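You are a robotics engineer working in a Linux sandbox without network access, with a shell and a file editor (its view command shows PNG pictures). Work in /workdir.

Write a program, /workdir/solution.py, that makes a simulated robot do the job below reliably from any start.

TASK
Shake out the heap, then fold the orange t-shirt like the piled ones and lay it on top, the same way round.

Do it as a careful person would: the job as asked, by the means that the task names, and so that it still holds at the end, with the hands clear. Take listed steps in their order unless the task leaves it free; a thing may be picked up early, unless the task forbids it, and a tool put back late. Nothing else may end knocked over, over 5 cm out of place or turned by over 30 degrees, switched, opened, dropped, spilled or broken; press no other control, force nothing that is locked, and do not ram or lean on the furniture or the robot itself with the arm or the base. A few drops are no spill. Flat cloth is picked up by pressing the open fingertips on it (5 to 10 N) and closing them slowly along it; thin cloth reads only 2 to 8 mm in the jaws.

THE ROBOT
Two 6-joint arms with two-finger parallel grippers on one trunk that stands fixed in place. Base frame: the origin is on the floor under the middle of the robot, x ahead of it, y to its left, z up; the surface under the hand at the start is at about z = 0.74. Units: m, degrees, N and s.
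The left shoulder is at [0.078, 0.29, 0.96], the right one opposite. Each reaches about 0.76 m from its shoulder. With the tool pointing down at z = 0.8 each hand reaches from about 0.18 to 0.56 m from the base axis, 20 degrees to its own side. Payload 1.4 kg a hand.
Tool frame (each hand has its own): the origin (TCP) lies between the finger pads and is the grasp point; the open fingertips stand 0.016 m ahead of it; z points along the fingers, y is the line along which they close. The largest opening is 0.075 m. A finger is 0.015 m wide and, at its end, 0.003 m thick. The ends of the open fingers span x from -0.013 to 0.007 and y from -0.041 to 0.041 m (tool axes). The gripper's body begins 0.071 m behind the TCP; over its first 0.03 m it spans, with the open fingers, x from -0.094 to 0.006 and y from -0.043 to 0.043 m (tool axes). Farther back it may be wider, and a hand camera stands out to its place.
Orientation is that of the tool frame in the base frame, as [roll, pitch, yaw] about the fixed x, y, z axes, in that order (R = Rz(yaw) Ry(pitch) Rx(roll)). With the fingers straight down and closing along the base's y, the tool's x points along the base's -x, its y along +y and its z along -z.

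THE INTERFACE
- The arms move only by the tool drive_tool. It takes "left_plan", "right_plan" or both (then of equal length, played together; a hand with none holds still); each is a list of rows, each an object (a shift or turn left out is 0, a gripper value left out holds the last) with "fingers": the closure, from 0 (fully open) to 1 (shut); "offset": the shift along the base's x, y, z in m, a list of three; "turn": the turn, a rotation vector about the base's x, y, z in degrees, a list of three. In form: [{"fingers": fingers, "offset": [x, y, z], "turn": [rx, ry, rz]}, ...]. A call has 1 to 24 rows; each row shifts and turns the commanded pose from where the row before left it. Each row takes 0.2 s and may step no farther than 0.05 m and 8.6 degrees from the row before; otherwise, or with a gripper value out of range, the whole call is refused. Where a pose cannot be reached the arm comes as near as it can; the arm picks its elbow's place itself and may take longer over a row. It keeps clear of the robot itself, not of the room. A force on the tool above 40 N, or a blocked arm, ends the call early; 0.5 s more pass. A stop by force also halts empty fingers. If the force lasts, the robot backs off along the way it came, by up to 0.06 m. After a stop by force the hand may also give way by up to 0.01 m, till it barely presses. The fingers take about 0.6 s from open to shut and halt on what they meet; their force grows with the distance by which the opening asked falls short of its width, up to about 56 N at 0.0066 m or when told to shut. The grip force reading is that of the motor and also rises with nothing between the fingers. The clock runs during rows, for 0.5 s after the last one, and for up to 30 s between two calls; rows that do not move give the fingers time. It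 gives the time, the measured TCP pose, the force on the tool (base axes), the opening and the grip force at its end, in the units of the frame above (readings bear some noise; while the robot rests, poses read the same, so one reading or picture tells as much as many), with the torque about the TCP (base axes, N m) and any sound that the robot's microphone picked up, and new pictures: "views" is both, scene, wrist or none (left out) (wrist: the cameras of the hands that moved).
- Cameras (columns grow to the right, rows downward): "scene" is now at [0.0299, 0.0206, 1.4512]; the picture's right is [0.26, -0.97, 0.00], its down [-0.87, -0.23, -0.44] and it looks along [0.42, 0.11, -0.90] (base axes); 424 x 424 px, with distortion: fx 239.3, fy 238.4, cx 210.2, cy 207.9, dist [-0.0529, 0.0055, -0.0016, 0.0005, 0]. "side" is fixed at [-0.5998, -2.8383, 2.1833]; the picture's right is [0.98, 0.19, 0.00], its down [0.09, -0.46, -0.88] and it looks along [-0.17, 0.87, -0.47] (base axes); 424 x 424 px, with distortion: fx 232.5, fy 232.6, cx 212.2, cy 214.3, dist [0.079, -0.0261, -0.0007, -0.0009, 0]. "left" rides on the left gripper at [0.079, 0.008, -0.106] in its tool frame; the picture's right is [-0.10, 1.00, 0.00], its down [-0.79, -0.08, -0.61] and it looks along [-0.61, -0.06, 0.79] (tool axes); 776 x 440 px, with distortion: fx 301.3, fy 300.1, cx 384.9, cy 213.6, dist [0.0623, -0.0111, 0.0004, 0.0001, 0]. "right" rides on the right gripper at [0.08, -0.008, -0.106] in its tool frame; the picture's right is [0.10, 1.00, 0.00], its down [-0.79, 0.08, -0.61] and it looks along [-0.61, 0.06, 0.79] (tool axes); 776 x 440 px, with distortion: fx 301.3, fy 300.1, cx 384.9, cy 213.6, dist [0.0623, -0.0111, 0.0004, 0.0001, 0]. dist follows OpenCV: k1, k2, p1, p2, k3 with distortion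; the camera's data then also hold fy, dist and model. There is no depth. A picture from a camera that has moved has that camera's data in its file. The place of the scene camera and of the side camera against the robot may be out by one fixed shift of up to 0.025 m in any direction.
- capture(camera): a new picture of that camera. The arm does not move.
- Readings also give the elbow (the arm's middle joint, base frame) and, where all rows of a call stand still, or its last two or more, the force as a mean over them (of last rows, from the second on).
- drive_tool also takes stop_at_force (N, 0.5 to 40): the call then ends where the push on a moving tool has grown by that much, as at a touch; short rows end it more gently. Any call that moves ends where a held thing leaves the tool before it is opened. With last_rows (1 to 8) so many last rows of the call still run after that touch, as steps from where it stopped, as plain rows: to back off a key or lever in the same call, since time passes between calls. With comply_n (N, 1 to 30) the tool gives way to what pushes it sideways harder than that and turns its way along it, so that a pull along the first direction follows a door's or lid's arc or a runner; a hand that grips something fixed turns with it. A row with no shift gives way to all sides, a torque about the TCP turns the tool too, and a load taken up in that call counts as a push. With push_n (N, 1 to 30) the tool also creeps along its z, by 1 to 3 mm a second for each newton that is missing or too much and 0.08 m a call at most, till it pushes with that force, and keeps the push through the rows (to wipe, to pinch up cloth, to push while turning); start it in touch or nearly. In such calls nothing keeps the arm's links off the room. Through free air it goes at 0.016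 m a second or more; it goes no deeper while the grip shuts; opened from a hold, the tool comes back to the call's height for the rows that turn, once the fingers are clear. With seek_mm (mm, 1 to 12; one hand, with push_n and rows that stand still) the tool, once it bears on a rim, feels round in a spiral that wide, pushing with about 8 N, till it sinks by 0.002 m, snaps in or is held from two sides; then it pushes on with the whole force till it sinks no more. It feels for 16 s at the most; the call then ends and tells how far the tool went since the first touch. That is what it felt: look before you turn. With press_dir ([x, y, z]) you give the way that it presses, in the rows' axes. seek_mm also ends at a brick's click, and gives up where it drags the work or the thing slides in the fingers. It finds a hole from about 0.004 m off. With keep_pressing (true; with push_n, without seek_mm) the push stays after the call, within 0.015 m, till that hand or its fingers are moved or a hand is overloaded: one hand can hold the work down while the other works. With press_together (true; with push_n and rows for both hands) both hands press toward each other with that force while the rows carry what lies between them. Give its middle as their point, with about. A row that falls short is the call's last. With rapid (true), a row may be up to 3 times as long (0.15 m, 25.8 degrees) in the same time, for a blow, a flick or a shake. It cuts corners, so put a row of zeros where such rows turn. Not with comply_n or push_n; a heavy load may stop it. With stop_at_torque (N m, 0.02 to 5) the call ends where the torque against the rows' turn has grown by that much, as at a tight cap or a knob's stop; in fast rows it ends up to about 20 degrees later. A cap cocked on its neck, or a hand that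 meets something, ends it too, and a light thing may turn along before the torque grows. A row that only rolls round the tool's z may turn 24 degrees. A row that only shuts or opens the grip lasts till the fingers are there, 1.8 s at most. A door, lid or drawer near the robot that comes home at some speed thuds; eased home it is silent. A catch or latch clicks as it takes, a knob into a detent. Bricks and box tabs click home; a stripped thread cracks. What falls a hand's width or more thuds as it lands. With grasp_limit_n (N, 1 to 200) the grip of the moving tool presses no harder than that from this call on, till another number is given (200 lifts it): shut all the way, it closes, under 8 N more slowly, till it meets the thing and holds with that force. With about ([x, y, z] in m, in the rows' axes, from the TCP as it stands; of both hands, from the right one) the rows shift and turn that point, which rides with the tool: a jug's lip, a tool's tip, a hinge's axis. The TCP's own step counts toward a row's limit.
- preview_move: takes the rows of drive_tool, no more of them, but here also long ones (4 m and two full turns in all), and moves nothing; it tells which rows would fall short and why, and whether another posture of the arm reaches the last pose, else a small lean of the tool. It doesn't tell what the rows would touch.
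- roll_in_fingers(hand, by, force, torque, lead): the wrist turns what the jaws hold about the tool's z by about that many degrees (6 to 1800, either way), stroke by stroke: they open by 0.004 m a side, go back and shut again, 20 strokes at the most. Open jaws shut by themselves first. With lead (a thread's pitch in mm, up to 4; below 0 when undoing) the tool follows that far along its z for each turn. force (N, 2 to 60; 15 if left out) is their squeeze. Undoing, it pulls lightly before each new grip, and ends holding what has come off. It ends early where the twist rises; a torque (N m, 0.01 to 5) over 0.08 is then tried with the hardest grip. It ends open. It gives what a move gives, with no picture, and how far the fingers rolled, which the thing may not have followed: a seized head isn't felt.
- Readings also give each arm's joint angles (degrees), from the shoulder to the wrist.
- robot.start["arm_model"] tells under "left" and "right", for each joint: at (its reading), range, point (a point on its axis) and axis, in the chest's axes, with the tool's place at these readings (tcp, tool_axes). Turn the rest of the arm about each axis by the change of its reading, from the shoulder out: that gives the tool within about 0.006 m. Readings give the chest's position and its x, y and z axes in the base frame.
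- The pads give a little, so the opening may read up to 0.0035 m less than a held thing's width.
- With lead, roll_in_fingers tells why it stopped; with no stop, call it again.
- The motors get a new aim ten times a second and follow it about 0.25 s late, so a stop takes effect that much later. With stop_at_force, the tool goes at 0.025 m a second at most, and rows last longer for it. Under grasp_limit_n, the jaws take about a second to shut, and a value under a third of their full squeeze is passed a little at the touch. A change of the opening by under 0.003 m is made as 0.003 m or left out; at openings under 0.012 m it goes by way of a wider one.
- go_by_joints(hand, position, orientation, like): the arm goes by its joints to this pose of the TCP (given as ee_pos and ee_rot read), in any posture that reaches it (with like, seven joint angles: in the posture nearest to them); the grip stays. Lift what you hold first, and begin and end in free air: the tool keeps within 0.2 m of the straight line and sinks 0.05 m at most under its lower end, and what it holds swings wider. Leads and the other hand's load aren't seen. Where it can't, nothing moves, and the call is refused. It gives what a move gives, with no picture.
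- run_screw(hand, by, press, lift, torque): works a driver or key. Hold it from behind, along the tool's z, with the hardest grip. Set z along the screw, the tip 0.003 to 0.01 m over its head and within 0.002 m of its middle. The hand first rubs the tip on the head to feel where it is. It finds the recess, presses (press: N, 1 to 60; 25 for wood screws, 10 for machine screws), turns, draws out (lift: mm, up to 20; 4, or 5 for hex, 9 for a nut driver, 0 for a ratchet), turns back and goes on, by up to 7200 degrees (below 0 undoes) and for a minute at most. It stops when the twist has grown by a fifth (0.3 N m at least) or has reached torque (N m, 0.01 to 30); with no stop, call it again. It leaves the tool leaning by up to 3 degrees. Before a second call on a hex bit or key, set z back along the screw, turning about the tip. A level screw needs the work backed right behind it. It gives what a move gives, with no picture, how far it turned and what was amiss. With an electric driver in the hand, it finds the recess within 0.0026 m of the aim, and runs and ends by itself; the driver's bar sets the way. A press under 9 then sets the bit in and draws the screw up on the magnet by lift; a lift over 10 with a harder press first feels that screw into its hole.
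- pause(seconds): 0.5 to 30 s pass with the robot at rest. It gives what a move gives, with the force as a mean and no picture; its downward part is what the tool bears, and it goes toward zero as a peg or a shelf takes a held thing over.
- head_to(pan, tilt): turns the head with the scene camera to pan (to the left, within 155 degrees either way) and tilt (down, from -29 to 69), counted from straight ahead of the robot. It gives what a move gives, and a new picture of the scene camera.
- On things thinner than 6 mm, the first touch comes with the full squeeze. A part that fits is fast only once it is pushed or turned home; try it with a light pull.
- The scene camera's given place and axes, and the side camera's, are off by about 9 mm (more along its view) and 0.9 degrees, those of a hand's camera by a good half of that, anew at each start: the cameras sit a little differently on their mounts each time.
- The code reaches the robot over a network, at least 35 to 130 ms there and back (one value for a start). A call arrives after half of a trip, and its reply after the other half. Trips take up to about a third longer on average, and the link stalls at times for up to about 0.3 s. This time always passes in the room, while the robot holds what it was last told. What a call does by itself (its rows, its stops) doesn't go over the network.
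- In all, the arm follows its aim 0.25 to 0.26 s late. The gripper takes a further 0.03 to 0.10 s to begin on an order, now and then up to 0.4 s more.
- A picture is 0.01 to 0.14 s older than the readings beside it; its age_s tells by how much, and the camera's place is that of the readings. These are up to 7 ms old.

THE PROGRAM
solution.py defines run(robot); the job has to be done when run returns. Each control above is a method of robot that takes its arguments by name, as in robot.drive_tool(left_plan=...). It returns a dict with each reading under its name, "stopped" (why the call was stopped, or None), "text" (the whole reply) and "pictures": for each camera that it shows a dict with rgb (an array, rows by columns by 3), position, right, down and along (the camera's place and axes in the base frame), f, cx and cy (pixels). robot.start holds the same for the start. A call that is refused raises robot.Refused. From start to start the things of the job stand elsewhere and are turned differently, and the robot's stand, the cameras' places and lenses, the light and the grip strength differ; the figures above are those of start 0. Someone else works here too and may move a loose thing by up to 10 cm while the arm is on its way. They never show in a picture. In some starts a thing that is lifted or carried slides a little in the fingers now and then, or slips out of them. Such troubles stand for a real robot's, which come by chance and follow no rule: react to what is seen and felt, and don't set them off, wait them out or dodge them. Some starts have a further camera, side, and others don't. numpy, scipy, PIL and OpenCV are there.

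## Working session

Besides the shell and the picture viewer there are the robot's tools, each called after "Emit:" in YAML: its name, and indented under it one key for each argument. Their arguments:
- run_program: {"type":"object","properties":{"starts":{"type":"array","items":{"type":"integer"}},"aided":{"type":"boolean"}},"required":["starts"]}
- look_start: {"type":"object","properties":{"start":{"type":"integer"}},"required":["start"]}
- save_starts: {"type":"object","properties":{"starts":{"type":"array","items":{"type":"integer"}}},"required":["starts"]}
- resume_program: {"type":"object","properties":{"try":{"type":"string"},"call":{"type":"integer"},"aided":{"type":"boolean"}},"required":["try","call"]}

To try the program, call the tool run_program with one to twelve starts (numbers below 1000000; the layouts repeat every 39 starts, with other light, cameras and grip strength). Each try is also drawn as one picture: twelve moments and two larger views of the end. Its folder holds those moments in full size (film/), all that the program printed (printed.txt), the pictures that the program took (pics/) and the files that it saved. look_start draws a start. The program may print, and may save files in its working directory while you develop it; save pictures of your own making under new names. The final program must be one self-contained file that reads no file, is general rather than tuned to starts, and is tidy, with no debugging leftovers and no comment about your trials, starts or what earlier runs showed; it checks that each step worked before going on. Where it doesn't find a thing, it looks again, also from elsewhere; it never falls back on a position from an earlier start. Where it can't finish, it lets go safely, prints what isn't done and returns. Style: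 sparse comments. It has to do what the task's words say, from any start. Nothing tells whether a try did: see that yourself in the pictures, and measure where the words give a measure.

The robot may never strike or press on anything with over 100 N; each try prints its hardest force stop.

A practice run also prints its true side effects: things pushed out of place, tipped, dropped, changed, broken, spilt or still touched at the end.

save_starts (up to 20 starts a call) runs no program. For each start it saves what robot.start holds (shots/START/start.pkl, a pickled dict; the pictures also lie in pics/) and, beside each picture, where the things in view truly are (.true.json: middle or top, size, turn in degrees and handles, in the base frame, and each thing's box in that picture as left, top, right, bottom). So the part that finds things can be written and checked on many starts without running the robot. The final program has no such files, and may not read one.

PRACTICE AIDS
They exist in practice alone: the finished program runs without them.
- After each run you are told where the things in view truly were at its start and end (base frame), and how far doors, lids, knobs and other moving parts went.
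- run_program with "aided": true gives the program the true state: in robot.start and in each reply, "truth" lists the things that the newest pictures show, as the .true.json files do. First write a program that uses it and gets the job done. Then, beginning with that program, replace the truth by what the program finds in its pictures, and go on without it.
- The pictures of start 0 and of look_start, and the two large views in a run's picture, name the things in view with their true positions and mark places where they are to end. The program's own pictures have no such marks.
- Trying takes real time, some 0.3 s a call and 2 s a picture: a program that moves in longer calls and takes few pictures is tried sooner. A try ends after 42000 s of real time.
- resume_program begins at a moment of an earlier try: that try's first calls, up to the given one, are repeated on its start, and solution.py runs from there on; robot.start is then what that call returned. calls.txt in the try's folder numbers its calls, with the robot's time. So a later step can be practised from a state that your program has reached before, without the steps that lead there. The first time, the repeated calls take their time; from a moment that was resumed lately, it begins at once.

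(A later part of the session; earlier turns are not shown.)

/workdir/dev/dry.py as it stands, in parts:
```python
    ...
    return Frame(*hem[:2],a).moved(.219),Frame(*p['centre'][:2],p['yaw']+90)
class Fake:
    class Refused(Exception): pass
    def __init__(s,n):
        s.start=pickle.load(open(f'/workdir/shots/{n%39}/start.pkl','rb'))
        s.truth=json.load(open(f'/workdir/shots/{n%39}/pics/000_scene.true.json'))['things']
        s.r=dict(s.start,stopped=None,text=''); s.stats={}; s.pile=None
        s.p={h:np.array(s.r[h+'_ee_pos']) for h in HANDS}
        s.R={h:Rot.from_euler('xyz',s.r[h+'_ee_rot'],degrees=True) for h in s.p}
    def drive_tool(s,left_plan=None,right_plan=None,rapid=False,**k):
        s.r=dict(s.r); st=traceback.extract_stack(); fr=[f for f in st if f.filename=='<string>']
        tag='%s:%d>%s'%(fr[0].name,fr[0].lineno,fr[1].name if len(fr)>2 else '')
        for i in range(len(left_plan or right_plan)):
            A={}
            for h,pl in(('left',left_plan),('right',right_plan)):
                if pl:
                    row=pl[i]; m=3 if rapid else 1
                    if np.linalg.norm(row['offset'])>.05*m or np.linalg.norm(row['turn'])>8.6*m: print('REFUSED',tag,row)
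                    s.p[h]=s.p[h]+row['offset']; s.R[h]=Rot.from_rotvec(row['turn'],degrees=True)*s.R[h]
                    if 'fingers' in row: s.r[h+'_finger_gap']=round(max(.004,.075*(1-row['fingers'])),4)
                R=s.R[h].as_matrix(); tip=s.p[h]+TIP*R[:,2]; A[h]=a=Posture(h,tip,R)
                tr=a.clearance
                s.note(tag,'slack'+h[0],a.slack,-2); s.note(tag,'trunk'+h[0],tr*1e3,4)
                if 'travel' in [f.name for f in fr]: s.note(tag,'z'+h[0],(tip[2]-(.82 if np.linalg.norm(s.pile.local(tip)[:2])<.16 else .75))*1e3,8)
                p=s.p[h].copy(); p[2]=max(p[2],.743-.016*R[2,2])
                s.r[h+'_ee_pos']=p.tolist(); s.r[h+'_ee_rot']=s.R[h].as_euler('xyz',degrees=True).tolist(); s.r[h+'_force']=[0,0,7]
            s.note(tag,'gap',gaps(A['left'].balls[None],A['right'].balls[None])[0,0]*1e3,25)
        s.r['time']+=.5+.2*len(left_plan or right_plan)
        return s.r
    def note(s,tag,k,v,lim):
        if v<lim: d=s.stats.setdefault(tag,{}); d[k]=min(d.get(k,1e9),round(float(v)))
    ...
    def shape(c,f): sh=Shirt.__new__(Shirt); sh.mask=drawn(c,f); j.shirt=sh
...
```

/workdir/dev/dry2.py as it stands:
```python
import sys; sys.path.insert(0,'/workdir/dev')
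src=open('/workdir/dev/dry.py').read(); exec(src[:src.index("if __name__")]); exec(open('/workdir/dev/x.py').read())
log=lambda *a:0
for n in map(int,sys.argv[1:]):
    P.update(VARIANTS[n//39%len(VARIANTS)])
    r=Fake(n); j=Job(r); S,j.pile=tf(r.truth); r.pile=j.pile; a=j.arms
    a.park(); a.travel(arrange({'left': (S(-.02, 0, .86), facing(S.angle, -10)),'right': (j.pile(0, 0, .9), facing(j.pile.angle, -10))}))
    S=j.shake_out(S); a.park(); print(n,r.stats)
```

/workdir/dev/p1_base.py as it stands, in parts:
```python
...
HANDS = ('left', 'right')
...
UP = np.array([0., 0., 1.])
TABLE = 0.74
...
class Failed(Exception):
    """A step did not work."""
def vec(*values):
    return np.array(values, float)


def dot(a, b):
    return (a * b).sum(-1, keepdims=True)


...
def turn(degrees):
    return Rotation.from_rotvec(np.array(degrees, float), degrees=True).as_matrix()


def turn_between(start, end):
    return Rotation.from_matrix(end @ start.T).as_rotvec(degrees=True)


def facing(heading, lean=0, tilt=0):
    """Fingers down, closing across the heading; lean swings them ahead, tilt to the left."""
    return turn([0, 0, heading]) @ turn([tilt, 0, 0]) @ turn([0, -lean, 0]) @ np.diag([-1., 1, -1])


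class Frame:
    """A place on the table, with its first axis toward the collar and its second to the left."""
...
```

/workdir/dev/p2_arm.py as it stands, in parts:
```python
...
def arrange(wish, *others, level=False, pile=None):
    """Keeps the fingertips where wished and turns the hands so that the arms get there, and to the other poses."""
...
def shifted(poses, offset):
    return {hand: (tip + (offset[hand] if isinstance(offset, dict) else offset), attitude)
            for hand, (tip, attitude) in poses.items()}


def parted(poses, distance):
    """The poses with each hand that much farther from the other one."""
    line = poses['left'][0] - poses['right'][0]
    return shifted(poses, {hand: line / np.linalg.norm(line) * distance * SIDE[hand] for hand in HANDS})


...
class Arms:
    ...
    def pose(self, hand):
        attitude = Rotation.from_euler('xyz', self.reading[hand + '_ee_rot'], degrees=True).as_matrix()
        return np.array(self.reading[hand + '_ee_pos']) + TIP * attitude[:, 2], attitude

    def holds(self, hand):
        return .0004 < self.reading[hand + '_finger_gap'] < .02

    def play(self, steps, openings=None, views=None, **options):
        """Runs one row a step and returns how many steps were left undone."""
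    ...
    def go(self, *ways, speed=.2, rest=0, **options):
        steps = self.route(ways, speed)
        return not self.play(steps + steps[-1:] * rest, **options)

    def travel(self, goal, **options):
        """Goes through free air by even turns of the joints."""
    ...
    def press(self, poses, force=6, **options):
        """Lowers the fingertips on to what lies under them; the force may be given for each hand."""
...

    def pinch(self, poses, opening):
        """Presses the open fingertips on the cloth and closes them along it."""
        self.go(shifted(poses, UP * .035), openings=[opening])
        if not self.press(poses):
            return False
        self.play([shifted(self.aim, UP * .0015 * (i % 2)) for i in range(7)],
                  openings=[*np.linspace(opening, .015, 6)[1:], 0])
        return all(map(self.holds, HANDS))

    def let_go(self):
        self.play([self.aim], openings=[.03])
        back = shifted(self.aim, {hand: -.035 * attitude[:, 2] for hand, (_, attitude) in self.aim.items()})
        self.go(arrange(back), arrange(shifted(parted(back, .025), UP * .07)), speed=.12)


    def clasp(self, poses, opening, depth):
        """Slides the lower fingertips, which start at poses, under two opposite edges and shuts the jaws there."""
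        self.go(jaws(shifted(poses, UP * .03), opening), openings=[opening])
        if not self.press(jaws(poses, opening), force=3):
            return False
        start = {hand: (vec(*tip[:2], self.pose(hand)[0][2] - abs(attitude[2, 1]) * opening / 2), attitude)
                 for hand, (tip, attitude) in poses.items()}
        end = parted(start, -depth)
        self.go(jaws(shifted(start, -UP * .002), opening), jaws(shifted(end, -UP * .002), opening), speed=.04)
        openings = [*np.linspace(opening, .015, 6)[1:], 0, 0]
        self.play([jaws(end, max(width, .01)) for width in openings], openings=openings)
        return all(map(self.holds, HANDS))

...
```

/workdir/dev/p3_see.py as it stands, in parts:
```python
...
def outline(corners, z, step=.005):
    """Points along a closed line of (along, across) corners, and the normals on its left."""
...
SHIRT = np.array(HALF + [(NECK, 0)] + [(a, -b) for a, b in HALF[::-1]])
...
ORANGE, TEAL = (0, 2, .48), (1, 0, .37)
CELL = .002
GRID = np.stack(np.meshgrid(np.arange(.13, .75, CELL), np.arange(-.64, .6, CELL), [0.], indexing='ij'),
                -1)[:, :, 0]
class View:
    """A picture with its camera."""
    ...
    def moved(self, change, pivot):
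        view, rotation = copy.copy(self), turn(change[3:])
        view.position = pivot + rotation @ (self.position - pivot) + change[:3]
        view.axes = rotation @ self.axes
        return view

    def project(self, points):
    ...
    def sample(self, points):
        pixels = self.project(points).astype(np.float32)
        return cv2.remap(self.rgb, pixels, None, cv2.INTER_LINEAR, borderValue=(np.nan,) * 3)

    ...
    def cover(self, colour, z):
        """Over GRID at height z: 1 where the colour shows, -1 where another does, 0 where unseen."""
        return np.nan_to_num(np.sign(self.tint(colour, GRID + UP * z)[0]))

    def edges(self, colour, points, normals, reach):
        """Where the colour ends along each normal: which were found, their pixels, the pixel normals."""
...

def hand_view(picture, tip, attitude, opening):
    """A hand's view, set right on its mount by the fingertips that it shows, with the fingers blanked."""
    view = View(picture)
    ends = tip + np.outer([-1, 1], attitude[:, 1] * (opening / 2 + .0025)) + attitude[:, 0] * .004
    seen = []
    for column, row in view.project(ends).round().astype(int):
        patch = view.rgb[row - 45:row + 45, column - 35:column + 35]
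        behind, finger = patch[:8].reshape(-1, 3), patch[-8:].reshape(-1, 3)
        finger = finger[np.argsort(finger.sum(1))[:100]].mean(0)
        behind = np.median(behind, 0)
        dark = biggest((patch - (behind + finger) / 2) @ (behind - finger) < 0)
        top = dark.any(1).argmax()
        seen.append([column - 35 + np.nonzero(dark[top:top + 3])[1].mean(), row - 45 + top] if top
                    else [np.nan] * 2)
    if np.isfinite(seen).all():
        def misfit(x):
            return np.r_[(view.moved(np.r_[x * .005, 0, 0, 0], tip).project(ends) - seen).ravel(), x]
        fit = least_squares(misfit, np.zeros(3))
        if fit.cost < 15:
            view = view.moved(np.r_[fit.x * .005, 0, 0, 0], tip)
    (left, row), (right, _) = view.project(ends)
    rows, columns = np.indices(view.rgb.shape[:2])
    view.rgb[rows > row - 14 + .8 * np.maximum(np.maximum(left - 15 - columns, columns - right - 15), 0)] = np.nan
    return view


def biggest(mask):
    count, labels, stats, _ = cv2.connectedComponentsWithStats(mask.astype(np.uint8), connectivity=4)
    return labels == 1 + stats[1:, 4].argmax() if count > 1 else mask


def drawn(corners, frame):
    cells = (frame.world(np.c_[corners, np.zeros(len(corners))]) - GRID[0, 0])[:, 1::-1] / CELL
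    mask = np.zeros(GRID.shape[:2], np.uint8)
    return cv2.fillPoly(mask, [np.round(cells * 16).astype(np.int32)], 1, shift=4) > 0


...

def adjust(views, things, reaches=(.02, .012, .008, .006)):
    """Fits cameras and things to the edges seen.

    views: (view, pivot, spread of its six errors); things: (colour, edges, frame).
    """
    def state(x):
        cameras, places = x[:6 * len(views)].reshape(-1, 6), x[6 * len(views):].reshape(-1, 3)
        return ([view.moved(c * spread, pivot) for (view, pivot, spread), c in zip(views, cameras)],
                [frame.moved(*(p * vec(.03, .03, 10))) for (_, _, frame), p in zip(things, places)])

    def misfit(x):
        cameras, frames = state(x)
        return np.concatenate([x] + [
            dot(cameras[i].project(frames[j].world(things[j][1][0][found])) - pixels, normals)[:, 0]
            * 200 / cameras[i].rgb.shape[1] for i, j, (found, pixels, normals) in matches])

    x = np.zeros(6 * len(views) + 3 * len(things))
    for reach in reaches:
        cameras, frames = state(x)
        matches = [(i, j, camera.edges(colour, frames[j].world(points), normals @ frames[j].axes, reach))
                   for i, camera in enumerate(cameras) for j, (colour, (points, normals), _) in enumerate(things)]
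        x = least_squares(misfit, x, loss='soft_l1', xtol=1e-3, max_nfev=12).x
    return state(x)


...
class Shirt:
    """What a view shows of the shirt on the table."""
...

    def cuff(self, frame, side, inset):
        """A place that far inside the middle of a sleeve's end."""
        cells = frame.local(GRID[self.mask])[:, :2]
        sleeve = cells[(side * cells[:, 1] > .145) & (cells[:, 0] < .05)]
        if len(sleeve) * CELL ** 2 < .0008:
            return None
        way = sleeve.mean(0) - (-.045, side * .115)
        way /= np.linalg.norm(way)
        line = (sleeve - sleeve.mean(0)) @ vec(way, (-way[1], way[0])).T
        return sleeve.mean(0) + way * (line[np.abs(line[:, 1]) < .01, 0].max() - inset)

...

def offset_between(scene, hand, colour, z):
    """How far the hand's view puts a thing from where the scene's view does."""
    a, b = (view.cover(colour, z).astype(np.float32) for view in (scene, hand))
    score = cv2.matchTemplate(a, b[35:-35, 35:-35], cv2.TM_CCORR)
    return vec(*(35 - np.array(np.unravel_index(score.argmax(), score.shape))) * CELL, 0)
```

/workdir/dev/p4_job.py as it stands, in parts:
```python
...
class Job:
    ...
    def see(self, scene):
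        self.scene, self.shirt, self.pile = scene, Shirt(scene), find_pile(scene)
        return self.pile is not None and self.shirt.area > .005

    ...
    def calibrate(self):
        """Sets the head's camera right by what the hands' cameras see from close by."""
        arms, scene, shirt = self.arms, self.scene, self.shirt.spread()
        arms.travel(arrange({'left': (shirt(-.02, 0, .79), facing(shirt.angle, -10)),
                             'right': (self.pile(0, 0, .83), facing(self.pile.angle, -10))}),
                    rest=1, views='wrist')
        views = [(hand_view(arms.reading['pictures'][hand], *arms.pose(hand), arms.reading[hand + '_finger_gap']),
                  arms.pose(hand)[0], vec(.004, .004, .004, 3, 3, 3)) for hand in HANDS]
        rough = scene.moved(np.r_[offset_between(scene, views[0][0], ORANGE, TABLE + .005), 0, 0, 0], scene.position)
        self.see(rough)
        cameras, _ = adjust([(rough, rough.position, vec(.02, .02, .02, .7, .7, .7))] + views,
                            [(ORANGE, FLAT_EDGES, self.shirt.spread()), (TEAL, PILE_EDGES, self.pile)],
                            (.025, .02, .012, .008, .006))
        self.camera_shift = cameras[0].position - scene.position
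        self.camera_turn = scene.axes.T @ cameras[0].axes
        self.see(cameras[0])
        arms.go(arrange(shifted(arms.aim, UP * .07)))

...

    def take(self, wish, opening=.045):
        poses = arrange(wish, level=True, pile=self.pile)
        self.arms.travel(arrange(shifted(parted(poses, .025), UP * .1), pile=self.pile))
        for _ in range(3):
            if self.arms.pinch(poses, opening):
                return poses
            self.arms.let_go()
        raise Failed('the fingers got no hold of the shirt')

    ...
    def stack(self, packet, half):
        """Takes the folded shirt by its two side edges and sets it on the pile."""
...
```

View /workdir/m.png

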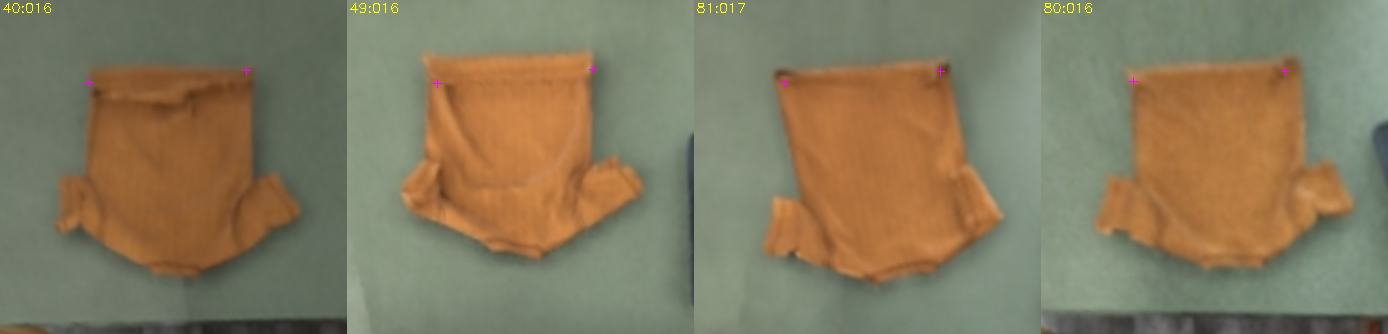

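```bash
cd /workdir; ls runs/034_start1 runs/034_start1/pics; cat dev/sv.py dev/vis.py; python3 - <<'E'
import cv2,glob,numpy as np
fs=sorted(glob.glob('/workdir/runs/034_start1/pics/*_left.png'))+sorted(glob.glob('/workdir/runs/034_start1/pics/*_right.png'))
print(fs)
ims=[cv2.imread(f) for f in (fs[1],fs[2],fs[-4],fs[-3])]
cv2.imwrite('/workdir/m.png',cv2.resize(np.vstack([np.hstack(ims[:2]),np.hstack(ims[2:])]),None,fx=.75,fy=.75,interpolation=cv2.INTER_AREA))
E
```

```text
runs/034_start1:
calls.txt
film
film.png
log.txt
pics
printed.txt
see002.npz
see003.npz
see016.npz
see032.npz
solution.py

runs/034_start1/pics:
000_left.json
000_left.png
000_right.json
000_right.png
000_scene.json
000_scene.png
000_side.json
000_side.png
002_scene.json
002_scene.png
003_left.json
003_left.png
003_right.json
003_right.png
015_scene.json
015_scene.png
016_left.json
016_left.png
016_right.json
016_right.png
016_scene.json
016_scene.png
021_scene.json
021_scene.png
026_right.json
026_right.png
027_right.json
027_right.png
035_left.json
035_left.png
037_left.json
037_left.png
042_scene.json
042_scene.png
# sv.py mode idx cols dirs : calibrated top views; mode t (table) or p (pile)
import sys,glob,re
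exec(''.join(open(f'/workdir/dev/{n}.py').read() for n in('p1_base','p2_arm','p3_see')))
def load(f):
    d=np.load(f); v=View.__new__(View)
    for k in d: setattr(v,k,d[k])
    v.rgb=v.rgb.astype(np.float32)+3; return v
def rect(v,fr,z,a,b,s):
    A,B=np.meshgrid(np.arange(a[1],a[0],-s),np.arange(b[1],b[0],-s),indexing='ij')
    px=v.project(fr.world(np.stack([A,B,A*0+z],-1))).astype(np.float32)
    return np.ascontiguousarray(cv2.remap(v.rgb,px,None,cv2.INTER_CUBIC).clip(0,255).astype(np.uint8))
def sheet(ims,cols):
    while len(ims)%cols: ims.append(ims[0]*0)
    cv2.imwrite('/workdir/m.png',np.vstack([np.hstack(ims[i:i+cols]) for i in range(0,len(ims),cols)])[:,:,::-1])
if __name__=='__main__':
    mode=sys.argv[1]; idx=eval(sys.argv[2]+','); ims=[]
    for d in sys.argv[4:]:
        fs=sorted(glob.glob(d+'/see*.npz'))
        for i in idx:
            f=fs[min(i,len(fs)-1)]; v=load(f)
            im=rect(v,Frame(0,0,0),.746,(.2,.7),(-.16,.38),.0015)
            cv2.putText(im,d.split('start')[-1]+':'+f[-7:-4],(2,12),0,.45,(255,255,0),1); ims.append(im)
    sheet(ims,int(sys.argv[3]))
import numpy as np, cv2, json
def load(p):
    c=json.load(open(p[:-4]+'.json')); c={k:(np.array(v) if isinstance(v,list) else v) for k,v in c.items()}
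    c['rgb']=cv2.imread(p)[:,:,::-1].copy(); return c
def project(c,P):
    d=np.asarray(P,float)-c['position']; z=d@c['along']; x=d@c['right']/z; y=d@c['down']/z
    k1,k2,p1,p2,k3=c['dist']; r=x*x+y*y; g=1+k1*r+k2*r*r
    u=c['f']*(x*g+2*p1*x*y+p2*(r+2*x*x))+c['cx']; v=c['fy']*(y*g+p1*(r+2*y*y)+2*p2*x*y)+c['cy']
    bad=(z<=0)|(r>3.2)
    return np.stack([np.where(bad,-9,u),np.where(bad,-9,v)],-1)
def top(c,z=.743,x=(.12,.75),y=(-.6,.45),s=.001):
    X,Y=np.meshgrid(np.arange(x[1],x[0],-s),np.arange(y[1],y[0],-s),indexing='ij')
    uv=project(c,np.stack([X,Y,np.full_like(X,z)],-1)).astype(np.float32)
    return cv2.remap(c['rgb'],uv[...,0],uv[...,1],cv2.INTER_CUBIC)
def grid(im,x,y,s):
    im=im.copy()
    for v in np.arange(np.ceil(x[0]*20)/20,x[1],.05):
        r=int(round((x[1]-v)/s)); im[r:r+1,::4]=255; cv2.putText(im,'%.2f'%v,(2,r-2),0,.35,(255,255,0),1)
    for v in np.arange(np.ceil(y[0]*20)/20,y[1],.05):
        r=int(round((y[1]-v)/s)); im[::4,r:r+1]=255; cv2.putText(im,'%.2f'%v,(r+2,10),0,.35,(255,255,0),1)
    return im
if __name__=='__main__':
    import sys
    x=(.12,.72);y=(-.55,.4);s=.001
    ims=[grid(top(load(f),.745,x,y,s),x,y,s) for f in sys.argv[1:]]
    if len(ims)%2 and len(ims)>1: ims.append(ims[0]*0)
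    out=ims[0] if len(ims)==1 else np.vstack([np.hstack(ims[i:i+2]) for i in range(0,len(ims),2)])
    cv2.imwrite('/workdir/m.png',out[:,:,::-1])
['/workdir/runs/034_start1/pics/000_left.png', '/workdir/runs/034_start1/pics/003_left.png', '/workdir/runs/034_start1/pics/016_left.png', '/workdir/runs/034_start1/pics/035_left.png', '/workdir/runs/034_start1/pics/037_left.png', '/workdir/runs/034_start1/pics/000_right.png', '/workdir/runs/034_start1/pics/003_right.png', '/workdir/runs/034_start1/pics/016_right.png', '/workdir/runs/034_start1/pics/026_right.png', '/workdir/runs/034_start1/pics/027_right.png']
```

View /workdir/m.png

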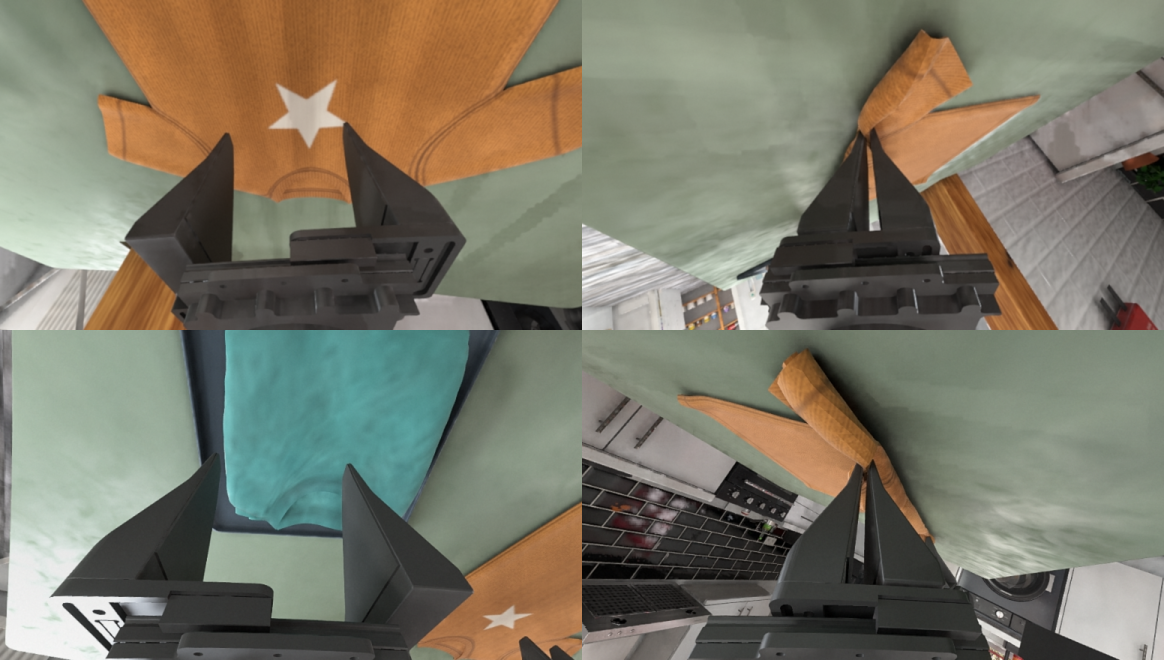

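```bash
cd /workdir; cp dev/p2_arm.py dev/p2_035.py; cp dev/p3_see.py dev/p3_035.py; cp dev/p4_job.py dev/p4_035.py
python3 - <<'E'
import re
p='/workdir/dev/p3_see.py'; s=open(p).read()
a=s.index('def hand_view'); b=s.index('def biggest')
s=s[:a]+'''class HandCamera:
    """A hand's camera, set right on its mount by the open fingertips that it shows."""

    def __init__(self, picture, tip, attitude, opening):
        view, ends, seen = View(picture), self.ends(tip, attitude, opening), []
        for column, row in view.project(ends).round().astype(int):
            patch = view.rgb[row - 45:row + 45, column - 35:column + 35]
            behind, finger = np.median(patch[:8].reshape(-1, 3), 0), patch[-8:].reshape(-1, 3)
            finger = finger[np.argsort(finger.sum(1))[:100]].mean(0)
            dark = biggest((patch - (behind + finger) / 2) @ (behind - finger) < 0)
            top = dark.any(1).argmax()
            seen.append([column - 35 + np.nonzero(dark[top:top + 3])[1].mean(), row - 45 + top] if top
                        else [np.nan] * 2)
        self.shift = np.zeros(3)
        if np.isfinite(seen).all():
            fit = least_squares(lambda x: np.r_[(view.project(ends - attitude @ x * .005) - seen).ravel(), x],
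                                np.zeros(3))
            if fit.cost < 15:
                self.shift = fit.x * .005

    @staticmethod
    def ends(tip, attitude, opening):
        return tip + np.outer([-1, 1], attitude[:, 1] * (opening / 2 + .0025)) + attitude[:, 0] * .004

    def view(self, picture, tip, attitude, opening):
        """The picture's view, with the gripper blanked."""
        view = View(picture)
        view.position += attitude @ self.shift
        rows, columns = np.indices(view.rgb.shape[:2])
        for (column, row), outward in zip(view.project(self.ends(tip, attitude, opening)), (-1, 1)):
            down, out = rows - row + 8, (columns - column) * outward
            view.rgb[(down > 120) | (down > 0) & (out > -12 - .15 * down) & (out < 10 + 1.3 * down)] = np.nan
        return view


'''+s[b:]
s=s.replace('''def adjust(views, things, reaches=(.02, .012, .008, .006)):''','''def adjust(views, things, reaches=(.02, .012, .008, .006), freedom=(.03, .03, 10)):''')
s=s.replace("frame.moved(*(p * vec(.03, .03, 10)))","frame.moved(*(p * freedom))")
s=s.replace('''    def cuff(self''','''    def rim(self):
        """The points and normals of its outline."""
        contour = max(cv2.findContours(self.mask.astype(np.uint8), cv2.RETR_EXTERNAL, cv2.CHAIN_APPROX_NONE)[0], key=len)
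        corners = cv2.approxPolyDP(contour, 1, True)[::-1, 0]
        points, normals = outline(GRID[corners[:, 1], corners[:, 0], :2], TABLE + .004)
        return points + normals * CELL / 2, normals

    def align(self, view, tip):
        """The view of a hand that touches the cloth at tip, moved so that it agrees with this one, and how well."""
        drop = UP * (TABLE + .002 - tip[2])
        view, tip = view.moved(np.r_[drop, 0, 0, 0], tip), tip + drop
        near = view.cover(ORANGE, TABLE + .004) * (np.linalg.norm(GRID - tip, axis=-1) < np.hypot(.08, TABLE))
        shift = -offset_between(self.mask * 2. - 1, near)
        rim = self.rim()
        view = adjust([(view.moved(np.r_[shift, 0, 0, 0], tip), tip + shift, vec(.01, .01, .001, 4, 4, 4))],
                      [(ORANGE, rim, Frame(0, 0, 0))], (.03, .025, .02, .012, .008), 0)[0][0]
        seen = np.isfinite(view.sample(rim[0][None] + rim[1] * vec(-.006, .006)[:, None, None])).all((0, 2))
        return view, view.edges(ORANGE, *rim, .006)[0].sum() / max(seen.sum(), 1)

    def cuff(self''')
a=s.index('def offset_between')
s=s[:a]+'''def offset_between(first, second, reach=35):
    """How far the second cover of GRID puts a thing from where the first one does."""
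    score = cv2.matchTemplate(first.astype(np.float32), second[reach:-reach, reach:-reach].astype(np.float32),
                              cv2.TM_CCORR)
    shifts = reach - np.stack(np.indices(score.shape), -1).reshape(-1, 2)
    return np.r_[shifts[(score.ravel() - .3 * dot(shifts, shifts)[:, 0]).argmax()] * CELL, 0]

'''
s=s.replace("np.arange(.13, .75, CELL)","np.arange(.05, .81, CELL)")
open(p,'w').write(s)

p='/workdir/dev/p2_arm.py'; s=open(p).read()
a=s.index('    def pinch'); b=s.index('    def let_go')
s=s[:a]+'''    def pinch(self, opening):
        """Closes the pressing fingertips along the cloth."""
        self.play([shifted(self.aim, UP * .0015 * (i % 2)) for i in range(7)],
                  openings=[*np.linspace(opening, .015, 6)[1:], 0])
        return all(map(self.holds, HANDS))

'''+s[b:]
s=s.replace("speed=.12)\n\n\n    def clasp","speed=.12)\n\n    def clasp")
open(p,'w').write(s)

p='/workdir/dev/p4_job.py'; s=open(p).read()
a=s.index('        views = [(hand_view'); b=s.index('        self.see(rough)')
s=s[:a]+'''        self.cameras = {hand: HandCamera(*arms.sight(hand)) for hand in HANDS}
        views = [(self.cameras[hand].view(*arms.sight(hand)), arms.pose(hand)[0], vec(.004, .004, .004, 3, 3, 3))
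                 for hand in HANDS]
        shift = offset_between(scene.cover(ORANGE, TABLE + .005), views[0][0].cover(ORANGE, TABLE + .005))
        rough = scene.moved(np.r_[shift, 0, 0, 0], scene.position)
'''+s[b:]
a=s.index('    def take'); b=s.index('    def clasp')
s=s[:a]+'''    def standing(self, hand):
        """Where the pressing fingertips truly are, going by the cloth's edges in the hand's picture."""
        tip, attitude = self.arms.pose(hand)
        view = self.cameras[hand].view(*self.arms.sight(hand))
        true, agreement = self.shirt.align(view, tip)
        rotation = true.axes @ view.axes.T
        return true.position + rotation @ (tip - view.position), rotation @ attitude, agreement

    def set_down(self, wish, poses, opening):
        """Presses the open fingertips, level, on the wished places."""
        arms = self.arms
        for rise in (.035, .015, .015):
            arms.go(*[shifted(arms.aim, UP * .025)] * (rise < .03), shifted(poses, UP * rise), openings=[opening])
            if not arms.press(poses, views='wrist'):
                raise Failed('the hands could not get down to the shirt')
            better, right = {}, True
            for hand, (aim, attitude) in poses.items():
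                tip, true, agreement = self.standing(hand)
                miss, slope = (wish[hand][0] - tip) * vec(1, 1, 0), np.cross(true[:, 1], UP) * -np.degrees(true[2, 1])
                right &= np.linalg.norm(miss) < .004 and np.linalg.norm(slope) < 1.5
                better[hand] = vec(*(aim + miss)[:2], arms.pose(hand)[0][2] - .001), turn(slope) @ attitude
            if right:
                break
            poses = better
        return poses

    def take(self, wish, opening=.045):
        poses = arrange(wish, level=True, pile=self.pile)
        self.arms.travel(arrange(shifted(parted(poses, .025), UP * .1), pile=self.pile))
        poses = self.set_down(wish, poses, opening)
        if not self.arms.pinch(opening):
            raise Failed('the fingers got no hold of the shirt')
        return poses

'''+s[b:]
open(p,'w').write(s)
p='/workdir/dev/p2_arm.py'; s=open(p).read()
s=s.replace('''    def holds(self''','''    def sight(self, hand):
        return self.reading['pictures'][hand], *self.pose(hand), self.reading[hand + '_finger_gap']

    def holds(self''')
open(p,'w').write(s)
E
cat >> dev/dbg.py <<'E'
stand0 = Job.standing
def standing(self, hand):
    t0 = time.process_time(); out = stand0(self, hand); tip, att = self.arms.pose(hand)
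    log('       stand', hand, 'off', ((out[0] - tip) * 1e3).round(), 'rot(tool)', (att.T @ turn_between(att, out[1])).round(1), 'slope %.1f' % np.degrees(out[1][2, 1]), 'agree %.2f' % out[2], 'at', out[0][:2].round(3), 'cpu %.1f' % (time.process_time() - t0))
    return out
Job.standing = standing
align0 = Shirt.align
NA = [0]
def align(self, view, tip):
    out = align0(self, view, tip); im = np.ascontiguousarray(np.nan_to_num(view.rgb, nan=60).clip(0, 255).astype(np.uint8)[:, :, ::-1])
    for x, y in out[0].project(self.rim()[0]).clip(-9, 999): cv2.circle(im, (int(x), int(y)), 1, (255, 0, 0), -1)
    NA[0] += 1; cv2.imwrite('al%02d.jpg' % NA[0], im[:350]); return out
Shirt.align = align
down0 = Job.set_down
def set_down(self, wish, *a):
    log('       wish', {h: wish[h][0][:2].round(3).tolist() for h in wish}); return down0(self, wish, *a)
Job.set_down = set_down
E
python3 - <<'E'
exec(''.join(open(f'/workdir/dev/{n}.py').read() for n in('p1_base','p2_arm','p3_see')))
sh=Shirt.__new__(Shirt); sh.mask=drawn(SHIRT,Frame(.45,.1,10)); p,n=sh.rim(); print(len(p), (dot(p-p.mean(0),n)>0).mean())
a=facing(0,0,5); y=a[:,1]; print(y, (turn(np.cross(y,UP)*-np.degrees(y[2]))@a)[:,1])
E
sed -i "s/^class Fake:/Job.standing=lambda s,h:(s.wish[h][0],s.arms.pose(h)[1],1)\nd0=Job.set_down\ndef sd(s,w,*a): s.wish=w; return d0(s,w,*a)\nJob.set_down=sd\nclass Fake:/" dev/dry.py; python3 dev/dry2.py 1 80; dev/mk.sh dev/x.py
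```

```text
275 0.9563636363636364
[0.         0.9961947  0.08715574] [0.00000000e+00 9.99999902e-01 4.42373752e-04]
1 {}
80 {}
948 solution.py
```

Emit:
run_program:
  starts: [1,10,2,40,41,79,80,81]
  aided: true

```text
start 1: the program ran to its end; ended at 22 s after 10 calls; force stops 0; side effects: baby tee is still touched; picture: runs/036_start1/film.png
truly, at the start (base frame, m): orange baby t-shirt middle [0.498, 0.038, 0.742], its own corners (two of the hem, then the upper outer ends) [[0.31, 0.165, 0.742], [0.321, -0.104, 0.744], [0.594, -0.167, 0.743], [0.576, 0.251, 0.743]], the middle of its top edge [0.658, 0.045, 0.742], 100% lying open; folded teal t-shirt middle [0.431, -0.394, 0.794], turned -63.0 degrees; folded blue t-shirt middle [0.433, -0.39, 0.774], turned -63.0 degrees; folded cream t-shirt middle [0.432, -0.393, 0.754], turned -64.0 degrees; clothes tray middle [0.432, -0.393, 0.746], turned -63.0 degrees
truly, at the end (base frame, m): orange baby t-shirt middle [0.484, 0.047, 0.742], its own corners (two of the hem, then the upper outer ends) [[0.323, 0.162, 0.745], [0.313, -0.1, 0.743], [0.588, -0.155, 0.743], [0.554, 0.262, 0.743]], the middle of its top edge [0.644, 0.059, 0.742], 100% lying open; folded blue t-shirt middle [0.433, -0.39, 0.774], turned -63.0 degrees; clothes tray middle [0.432, -0.393, 0.746], turned -63.0 degrees; folded cream t-shirt middle [0.432, -0.393, 0.754], turned -64.0 degrees; folded teal t-shirt middle [0.431, -0.394, 0.794], turned -63.0 degrees; small cog tray middle [0.595, 0.27, 0.476], turned 90.0 degrees; cake tray middle [0.595, -0.375, 0.576], turned -90.0 degrees
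!! 10 shake_out>take>pinch ['stopped in row 7 (right hand): the held thing left the tool; the commanded pose is now the measured one']
FAILED the fingers got no hold of the shirt

start 10: the program ran to its end; ended at 17 s after 7 calls; force stops 1, the hardest at 40 N; side effects: baby tee is still touched; picture: runs/036_start10/film.png
truly, at the start (base frame, m): orange baby t-shirt middle [0.402, 0.195, 0.742], its own corners (two of the hem, then the upper outer ends) [[0.199, 0.295, 0.742], [0.248, 0.03, 0.744], [0.526, 0.005, 0.743], [0.451, 0.416, 0.743]], the middle of its top edge [0.561, 0.224, 0.742], 100% lying open; folded teal t-shirt middle [0.368, -0.249, 0.794], turned -89.0 degrees; folded blue t-shirt middle [0.373, -0.247, 0.774], turned -89.0 degrees; folded cream t-shirt middle [0.369, -0.251, 0.754], turned -90.0 degrees; clothes tray middle [0.369, -0.248, 0.746], turned -89.0 degrees
truly, at the end (base frame, m): orange baby t-shirt middle [0.402, 0.195, 0.742], its own corners (two of the hem, then the upper outer ends) [[0.199, 0.294, 0.742], [0.247, 0.03, 0.744], [0.526, 0.005, 0.743], [0.451, 0.416, 0.743]], the middle of its top edge [0.561, 0.224, 0.742], 100% lying open; folded blue t-shirt middle [0.373, -0.247, 0.774], turned -89.0 degrees; clothes tray middle [0.369, -0.248, 0.746], turned -89.0 degrees; folded cream t-shirt middle [0.369, -0.251, 0.754], turned -90.0 degrees; folded teal t-shirt middle [0.368, -0.249, 0.794], turned -89.0 degrees
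!! 7 shake_out>take>set_down>set_down>press ['stopped in row 5 (right hand): the force on the tool passed its limit at 40 N (the readings are from after the stop); the commanded pose is now the measured o
FAILED the hands could not get down to the shirt

start 2: the program ran to its end; ended at 25 s after 12 calls; force stops 0; side effects: baby tee is still touched; picture: runs/036_start2/film.png
truly, at the start (base frame, m): orange baby t-shirt middle [0.505, 0.198, 0.742], its own corners (two of the hem, then the upper outer ends) [[0.307, 0.31, 0.742], [0.341, 0.043, 0.744], [0.617, 0.002, 0.743], [0.566, 0.417, 0.743]], the middle of its top edge [0.664, 0.218, 0.742], 100% lying open; folded teal t-shirt middle [0.42, -0.262, 0.794], turned -70.0 degrees; folded blue t-shirt middle [0.422, -0.254, 0.774], turned -70.0 degrees; folded cream t-shirt middle [0.421, -0.258, 0.754], turned -71.0 degrees; clothes tray middle [0.42, -0.261, 0.746], turned -71.0 degrees
truly, at the end (base frame, m): orange baby t-shirt middle [0.504, 0.198, 0.742], its own corners (two of the hem, then the upper outer ends) [[0.308, 0.31, 0.742], [0.344, 0.044, 0.742], [0.617, 0.002, 0.743], [0.566, 0.417, 0.743]], the middle of its top edge [0.664, 0.218, 0.742], 100% lying open; folded blue t-shirt middle [0.422, -0.254, 0.774], turned -70.0 degrees; clothes tray middle [0.42, -0.261, 0.746], turned -71.0 degrees; folded cream t-shirt middle [0.421, -0.258, 0.754], turned -71.0 degrees; folded teal t-shirt middle [0.42, -0.262, 0.794], turned -70.0 degrees
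FAILED the fingers got no hold of the shirt

start 40: the program ran to its end; ended at 45 s after 20 calls; force stops 0; side effects: none; picture: runs/036_start40/film.png
truly, at the start (base frame, m): orange baby t-shirt middle [0.498, 0.038, 0.742], its own corners (two of the hem, then the upper outer ends) [[0.31, 0.165, 0.742], [0.321, -0.104, 0.744], [0.594, -0.167, 0.743], [0.576, 0.251, 0.743]], the middle of its top edge [0.658, 0.045, 0.742], 100% lying open; folded teal t-shirt middle [0.431, -0.394, 0.794], turned -63.0 degrees; folded blue t-shirt middle [0.433, -0.39, 0.774], turned -63.0 degrees; folded cream t-shirt middle [0.432, -0.393, 0.754], turned -64.0 degrees; clothes tray middle [0.432, -0.393, 0.746], turned -63.0 degrees
truly, at the end (base frame, m): orange baby t-shirt middle [0.462, 0.141, 0.746], its own corners (two of the hem, then the upper outer ends) [[0.558, 0.256, 0.753], [0.578, 0.009, 0.756], [0.367, -0.054, 0.743], [0.394, 0.301, 0.741]], the middle of its top edge [0.305, 0.155, 0.747], 84% lying open; folded teal t-shirt middle [0.431, -0.394, 0.794], turned -63.0 degrees; folded blue t-shirt middle [0.433, -0.39, 0.774], turned -63.0 degrees; folded cream t-shirt middle [0.432, -0.393, 0.754], turned -64.0 degrees; clothes tray middle [0.432, -0.393, 0.746], turned -63.0 degrees

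start 41: the program ran to its end; ended at 43 s after 20 calls; force stops 0; side effects: none; picture: runs/036_start41/film.png
truly, at the start (base frame, m): orange baby t-shirt middle [0.505, 0.198, 0.742], its own corners (two of the hem, then the upper outer ends) [[0.307, 0.31, 0.742], [0.341, 0.043, 0.744], [0.617, 0.002, 0.743], [0.566, 0.417, 0.743]], the middle of its top edge [0.664, 0.218, 0.742], 100% lying open; folded teal t-shirt middle [0.42, -0.262, 0.794], turned -70.0 degrees; folded blue t-shirt middle [0.422, -0.254, 0.774], turned -70.0 degrees; folded cream t-shirt middle [0.421, -0.258, 0.754], turned -71.0 degrees; clothes tray middle [0.42, -0.261, 0.746], turned -71.0 degrees
truly, at the end (base frame, m): orange baby t-shirt middle [0.471, 0.123, 0.745], its own corners (two of the hem, then the upper outer ends) [[0.552, 0.251, 0.751], [0.588, -0.001, 0.757], [0.4, -0.078, 0.748], [0.378, 0.316, 0.746]], the middle of its top edge [0.321, 0.112, 0.749], 85% lying open; folded teal t-shirt middle [0.42, -0.262, 0.794], turned -70.0 degrees

start 79: the program ran to its end; ended at 26 s after 11 calls; force stops 0; side effects: baby tee is still touched; picture: runs/036_start79/film.png
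truly, at the start (base frame, m): orange baby t-shirt middle [0.498, 0.038, 0.742], its own corners (two of the hem, then the upper outer ends) [[0.31, 0.165, 0.742], [0.321, -0.104, 0.744], [0.594, -0.167, 0.743], [0.576, 0.251, 0.743]], the middle of its top edge [0.658, 0.045, 0.742], 100% lying open; folded teal t-shirt middle [0.431, -0.394, 0.794], turned -63.0 degrees; folded blue t-shirt middle [0.433, -0.39, 0.774], turned -63.0 degrees; folded cream t-shirt middle [0.432, -0.393, 0.754], turned -64.0 degrees; clothes tray middle [0.432, -0.393, 0.746], turned -63.0 degrees
truly, at the end (base frame, m): orange baby t-shirt middle [0.327, -0.005, 0.929], its own corners (two of the hem, then the upper outer ends) [[0.271, 0.005, 0.915], [0.328, -0.008, 1.135], [0.316, 0.022, 0.897], [0.355, 0.069, 0.741]], the middle of its top edge [0.32, -0.076, 0.816], 18% lying open
FAILED the shirt slipped out of the fingers

start 80: the program ran to its end; ended at 42 s after 18 calls; force stops 0; side effects: none; picture: runs/036_start80/film.png
truly, at the start (base frame, m): orange baby t-shirt middle [0.505, 0.198, 0.742], its own corners (two of the hem, then the upper outer ends) [[0.307, 0.31, 0.742], [0.341, 0.043, 0.744], [0.617, 0.002, 0.743], [0.566, 0.417, 0.743]], the middle of its top edge [0.664, 0.218, 0.742], 100% lying open; folded teal t-shirt middle [0.42, -0.262, 0.794], turned -70.0 degrees; folded blue t-shirt middle [0.422, -0.254, 0.774], turned -70.0 degrees; folded cream t-shirt middle [0.421, -0.258, 0.754], turned -71.0 degrees; clothes tray middle [0.42, -0.261, 0.746], turned -71.0 degrees
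truly, at the end (base frame, m): orange baby t-shirt middle [0.439, 0.113, 0.745], its own corners (two of the hem, then the upper outer ends) [[0.563, 0.247, 0.758], [0.598, 0.02, 0.756], [0.367, -0.084, 0.744], [0.33, 0.293, 0.749]], the middle of its top edge [0.282, 0.092, 0.748], 90% lying open; folded teal t-shirt middle [0.42, -0.262, 0.794], turned -70.0 degrees

start 81: the program ran to its end; ended at 49 s after 21 calls; force stops 0; side effects: none; picture: runs/036_start81/film.png
truly, at the start (base frame, m): orange baby t-shirt middle [0.412, 0.135, 0.742], its own corners (two of the hem, then the upper outer ends) [[0.251, 0.295, 0.742], [0.212, 0.029, 0.744], [0.468, -0.084, 0.743], [0.528, 0.33, 0.743]], the middle of its top edge [0.571, 0.112, 0.742], 100% lying open; folded teal t-shirt middle [0.327, -0.293, 0.794], turned -93.0 degrees; folded blue t-shirt middle [0.33, -0.294, 0.774], turned -92.0 degrees; folded cream t-shirt middle [0.327, -0.298, 0.754], turned -93.0 degrees; clothes tray middle [0.328, -0.293, 0.746], turned -93.0 degrees
truly, at the end (base frame, m): orange baby t-shirt middle [0.461, 0.091, 0.746], its own corners (two of the hem, then the upper outer ends) [[0.576, 0.257, 0.751], [0.561, 0.006, 0.754], [0.401, -0.071, 0.741], [0.332, 0.251, 0.745]], the middle of its top edge [0.314, 0.046, 0.742], 81% lying open; folded teal t-shirt middle [0.327, -0.293, 0.794], turned -93.0 degrees; folded blue t-shirt middle [0.33, -0.294, 0.774], turned -92.0 degrees; folded cream t-shirt middle [0.327, -0.298, 0.754], turned -93.0 degrees; clothes tray middle [0.328, -0.293, 0.746], turned -93.0 degrees
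```

```bash
cd /workdir; for s in 1 10 2 41 79 80; do echo == $s; grep -E 'wish|stand|press |pinch ' runs/036_start$s/log.txt | sed 's/shake_out>take>//; s/set_down>//g; s/  */ /g' | cut -c1-170; done; python3 - <<'E'
import cv2,glob,numpy as np
ims=[]
for s in (1,2,41,79):
    fs=sorted(glob.glob(f'/workdir/runs/036_start{s}/al*.jpg'))[-2:]
    ims.append(np.hstack([cv2.imread(f)[:330] for f in fs]))
cv2.imwrite('/workdir/m.png',cv2.resize(np.vstack(ims),None,fx=.75,fy=.75,interpolation=cv2.INTER_AREA))
E
```

```text
== 1
 wish {'left': [0.323, 0.152], 'right': [0.333, -0.104]}
007 press t=16/39 | l [0.318 0.156 0.744] e[ 6 -3 11] F[-2 1 10] g0.0399 | r [ 0.326 -0.11 0.74 ] e[4 2 9] F[-1 -1 9] g0.0399
 stand left off [-0. -3. -2.] rot(tool) [ 1.9 0.2 -0.5] slope -3.0 agree 1.17 at [0.318 0.153] cpu 0.1
 stand right off [-13. 7. 2.] rot(tool) [-0.8 -0.2 0.9] slope 2.6 agree 1.20 at [ 0.313 -0.103] cpu 0.1
009 press t=19/84 | l [0.321 0.155 0.744] e[ 5 -4 10] F[-1 1 10] g0.0403 | r [ 0.346 -0.108 0.74 ] e[ 6 6 13] F[-1 0 10] g0.0399
 stand left off [-1. -1. -2.] rot(tool) [ 0.4 0.9 -1.2] slope 1.1 agree 1.29 at [0.32 0.153] cpu 0.1
 stand right off [-15. 7. 2.] rot(tool) [0.3 0.4 1.5] slope -1.2 agree 1.64 at [ 0.331 -0.101] cpu 0.1
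010 pinch t=22/144 | l [0.322 0.155 0.745] e[ 6 -4 11] F[1 0 2] g0.0034 | r [ 0.335 -0.108 0.74 ] e[-4 5 12] F[-1 0 1] g0.0000
== 10
 wish {'left': [0.213, 0.294], 'right': [0.257, 0.042]}
007 press t=16/36 | l [0.215 0.292 0.75 ] e[-4 5 16] F[2 0 0] g0.0400 | r [0.251 0.034 0.747] e[ 3 9 20] F[-1 0 1] g0.0398
== 2
 wish {'left': [0.33, 0.298], 'right': [0.363, 0.044]}
007 press t=17/47 | l [0.323 0.298 0.746] e[ 4 -1 11] F[-2 0 10] g0.0399 | r [0.358 0.036 0.743] e[ 5 5 21] F[-4 -4 8] g0.0403
 stand left off [ 6. -18. -4.] rot(tool) [ 2.4 -1. 0.5] slope -3.0 agree 1.20 at [0.329 0.279] cpu 0.1
 stand right off [ 9. 6. -1.] rot(tool) [ 2.9 -0.9 -0.9] slope -1.6 agree 1.42 at [0.367 0.042] cpu 0.1
009 press t=20/91 | l [0.323 0.316 0.745] e[4 0 7] F[-2 -1 7] g0.0399 | r [0.357 0.04 0.744] e[ 8 7 20] F[-2 -3 8] g0.0399
 stand left off [ 4. -19. -3.] rot(tool) [ 1.3 -1.8 -0.5] slope 0.4 agree 1.18 at [0.328 0.297] cpu 0.1
 stand right off [10. 5. -2.] rot(tool) [ 1.8 0.1 -1.5] slope 0.0 agree 1.31 at [0.368 0.046] cpu 0.1
011 press t=22/137 | l [0.326 0.317 0.745] e[5 0 8] F[-2 0 8] g0.0399 | r [0.353 0.039 0.744] e[ 8 7 20] F[-3 -3 8] g0.0399
 stand left off [ 3. -19. -3.] rot(tool) [ 0.9 -1.6 -1. ] slope 0.4 agree 1.24 at [0.329 0.298] cpu 0.1
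 stand right off [12. 5. -2.] rot(tool) [ 2.3 -0.2 -1.3] slope -0.4 agree 1.29 at [0.365 0.044] cpu 0.1
012 pinch t=25/179 | l [0.333 0.318 0.744] e[12 1 8] F[-2 -1 6] g0.0000 | r [0.355 0.039 0.744] e[10 8 20] F[-2 0 7] g0.0000
== 41
 wish {'left': [0.332, 0.295], 'right': [0.358, 0.046]}
007 press t=16/44 | l [0.334 0.296 0.74 ] e[3 1 5] F[1 1 5] g0.0399 | r [0.359 0.044 0.746] e[ 3 5 23] F[-2 -3 6] g0.0399
 stand left off [ 10. -11. 2.] rot(tool) [-2. -0.1 3. ] slope 1.8 agree 1.03 at [0.344 0.285] cpu 0.1
 stand right off [ 7. -3. -4.] rot(tool) [ 0.3 0.1 -0.1] slope -0.7 agree 1.14 at [0.366 0.04 ] cpu 0.1
009 press t=18/107 | l [0.323 0.304 0.739] e[ 4 -1 7] F[-1 0 6] g0.0400 | r [0.351 0.049 0.746] e[ 4 5 20] F[-3 -3 6] g0.0399
 stand left off [ 11. -13. 3.] rot(tool) [-3.6 -0.2 1.5] slope 1.9 agree 1.19 at [0.334 0.291] cpu 0.1
 stand right off [10. -5. -4.] rot(tool) [1.5 0.1 0.1] slope -1.3 agree 1.18 at [0.361 0.045] cpu 0.1
011 press t=21/163 | l [0.321 0.309 0.739] e[4 0 8] F[0 0 7] g0.0400 | r [0.346 0.049 0.745] e[ 2 3 20] F[-3 -3 6] g0.0399
 stand left off [ 13. -14. 3.] rot(tool) [-5.7 -0.4 0.4] slope 2.4 agree 1.15 at [0.333 0.295] cpu 0.1
 stand right off [12. -4. -3.] rot(tool) [ 1.8 -0. 0.2] slope -0.7 agree 1.16 at [0.358 0.045] cpu 0.1
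012 pinch t=24/208 | l [0.32 0.303 0.74 ] e[ 3 -5 8] F[-1 -1 6] g0.0022 | r [0.347 0.057 0.746] e[ 3 12 20] F[-2 -1 5] g0.0024
== 79
 wish {'left': [0.326, 0.15], 'right': [0.336, -0.095]}
007 press t=18/52 | l [0.324 0.152 0.745] e[ 6 -3 11] F[-2 1 9] g0.0449 | r [ 0.333 -0.1 0.742] e[ 4 2 11] F[-2 -1 7] g0.0449
 stand left off [ 4. 0. -3.] rot(tool) [ 0.4 -0. -1. ] slope -1.1 agree 1.00 at [0.328 0.152] cpu 0.1
 stand right off [ 6. -2. -0.] rot(tool) [ 1.3 -1.3 -0.7] slope -0.4 agree 1.02 at [ 0.339 -0.102] cpu 0.1
009 press t=20/103 | l [0.322 0.151 0.745] e[ 6 -3 9] F[-2 1 8] g0.0449 | r [ 0.333 -0.093 0.742] e[ 6 4 12] F[-2 -1 8] g0.0449
 stand left off [ 4. -0. -2.] rot(tool) [ 0.4 -0.1 -1. ] slope -0.2 agree 0.88 at [0.326 0.151] cpu 0.1
 stand right off [ 4. -1. -0.] rot(tool) [ 1.9 -1.3 0.6] slope -0.8 agree 1.02 at [ 0.336 -0.093] cpu 0.1
010 pinch t=23/188 | l [0.328 0.146 0.744] e[12 -8 9] F[0 0 5] g0.0018 | r [ 0.34 -0.084 0.742] e[14 12 12] F[-1 -1 7] g0.0023
== 80
 wish {'left': [0.331, 0.297], 'right': [0.358, 0.052]}
007 press t=17/51 | l [0.326 0.295 0.746] e[ 7 1 12] F[-4 0 14] g0.0448 | r [0.356 0.047 0.746] e[ 6 6 23] F[-1 -1 9] g0.0448
 stand left off [ 9. -3. -4.] rot(tool) [-1.1 -2.5 2.7] slope 0.2 agree 1.16 at [0.335 0.293] cpu 0.1
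 stand right off [14. 2. -4.] rot(tool) [-1.6 -2.7 -5.7] slope 0.6 agree 1.07 at [0.369 0.049] cpu 0.1
009 press t=20/107 | l [0.323 0.299 0.747] e[ 8 1 10] F[-2 -1 11] g0.0448 | r [0.344 0.051 0.746] e[ 6 7 20] F[-3 -3 7] g0.0448
 stand left off [11. -4. -5.] rot(tool) [-1.4 -4.2 2.9] slope 0.7 agree 1.12 at [0.334 0.295] cpu 0.1
 stand right off [11. 3. -4.] rot(tool) [ 0.3 -1. -3.7] slope -1.2 agree 0.98 at [0.356 0.055] cpu 0.1
010 pinch t=22/163 | l [0.331 0.296 0.746] e[16 -2 9] F[ 1 -1 7] g0.0020 | r [0.352 0.061 0.746] e[14 17 20] F[1 0 6] g0.0032
```

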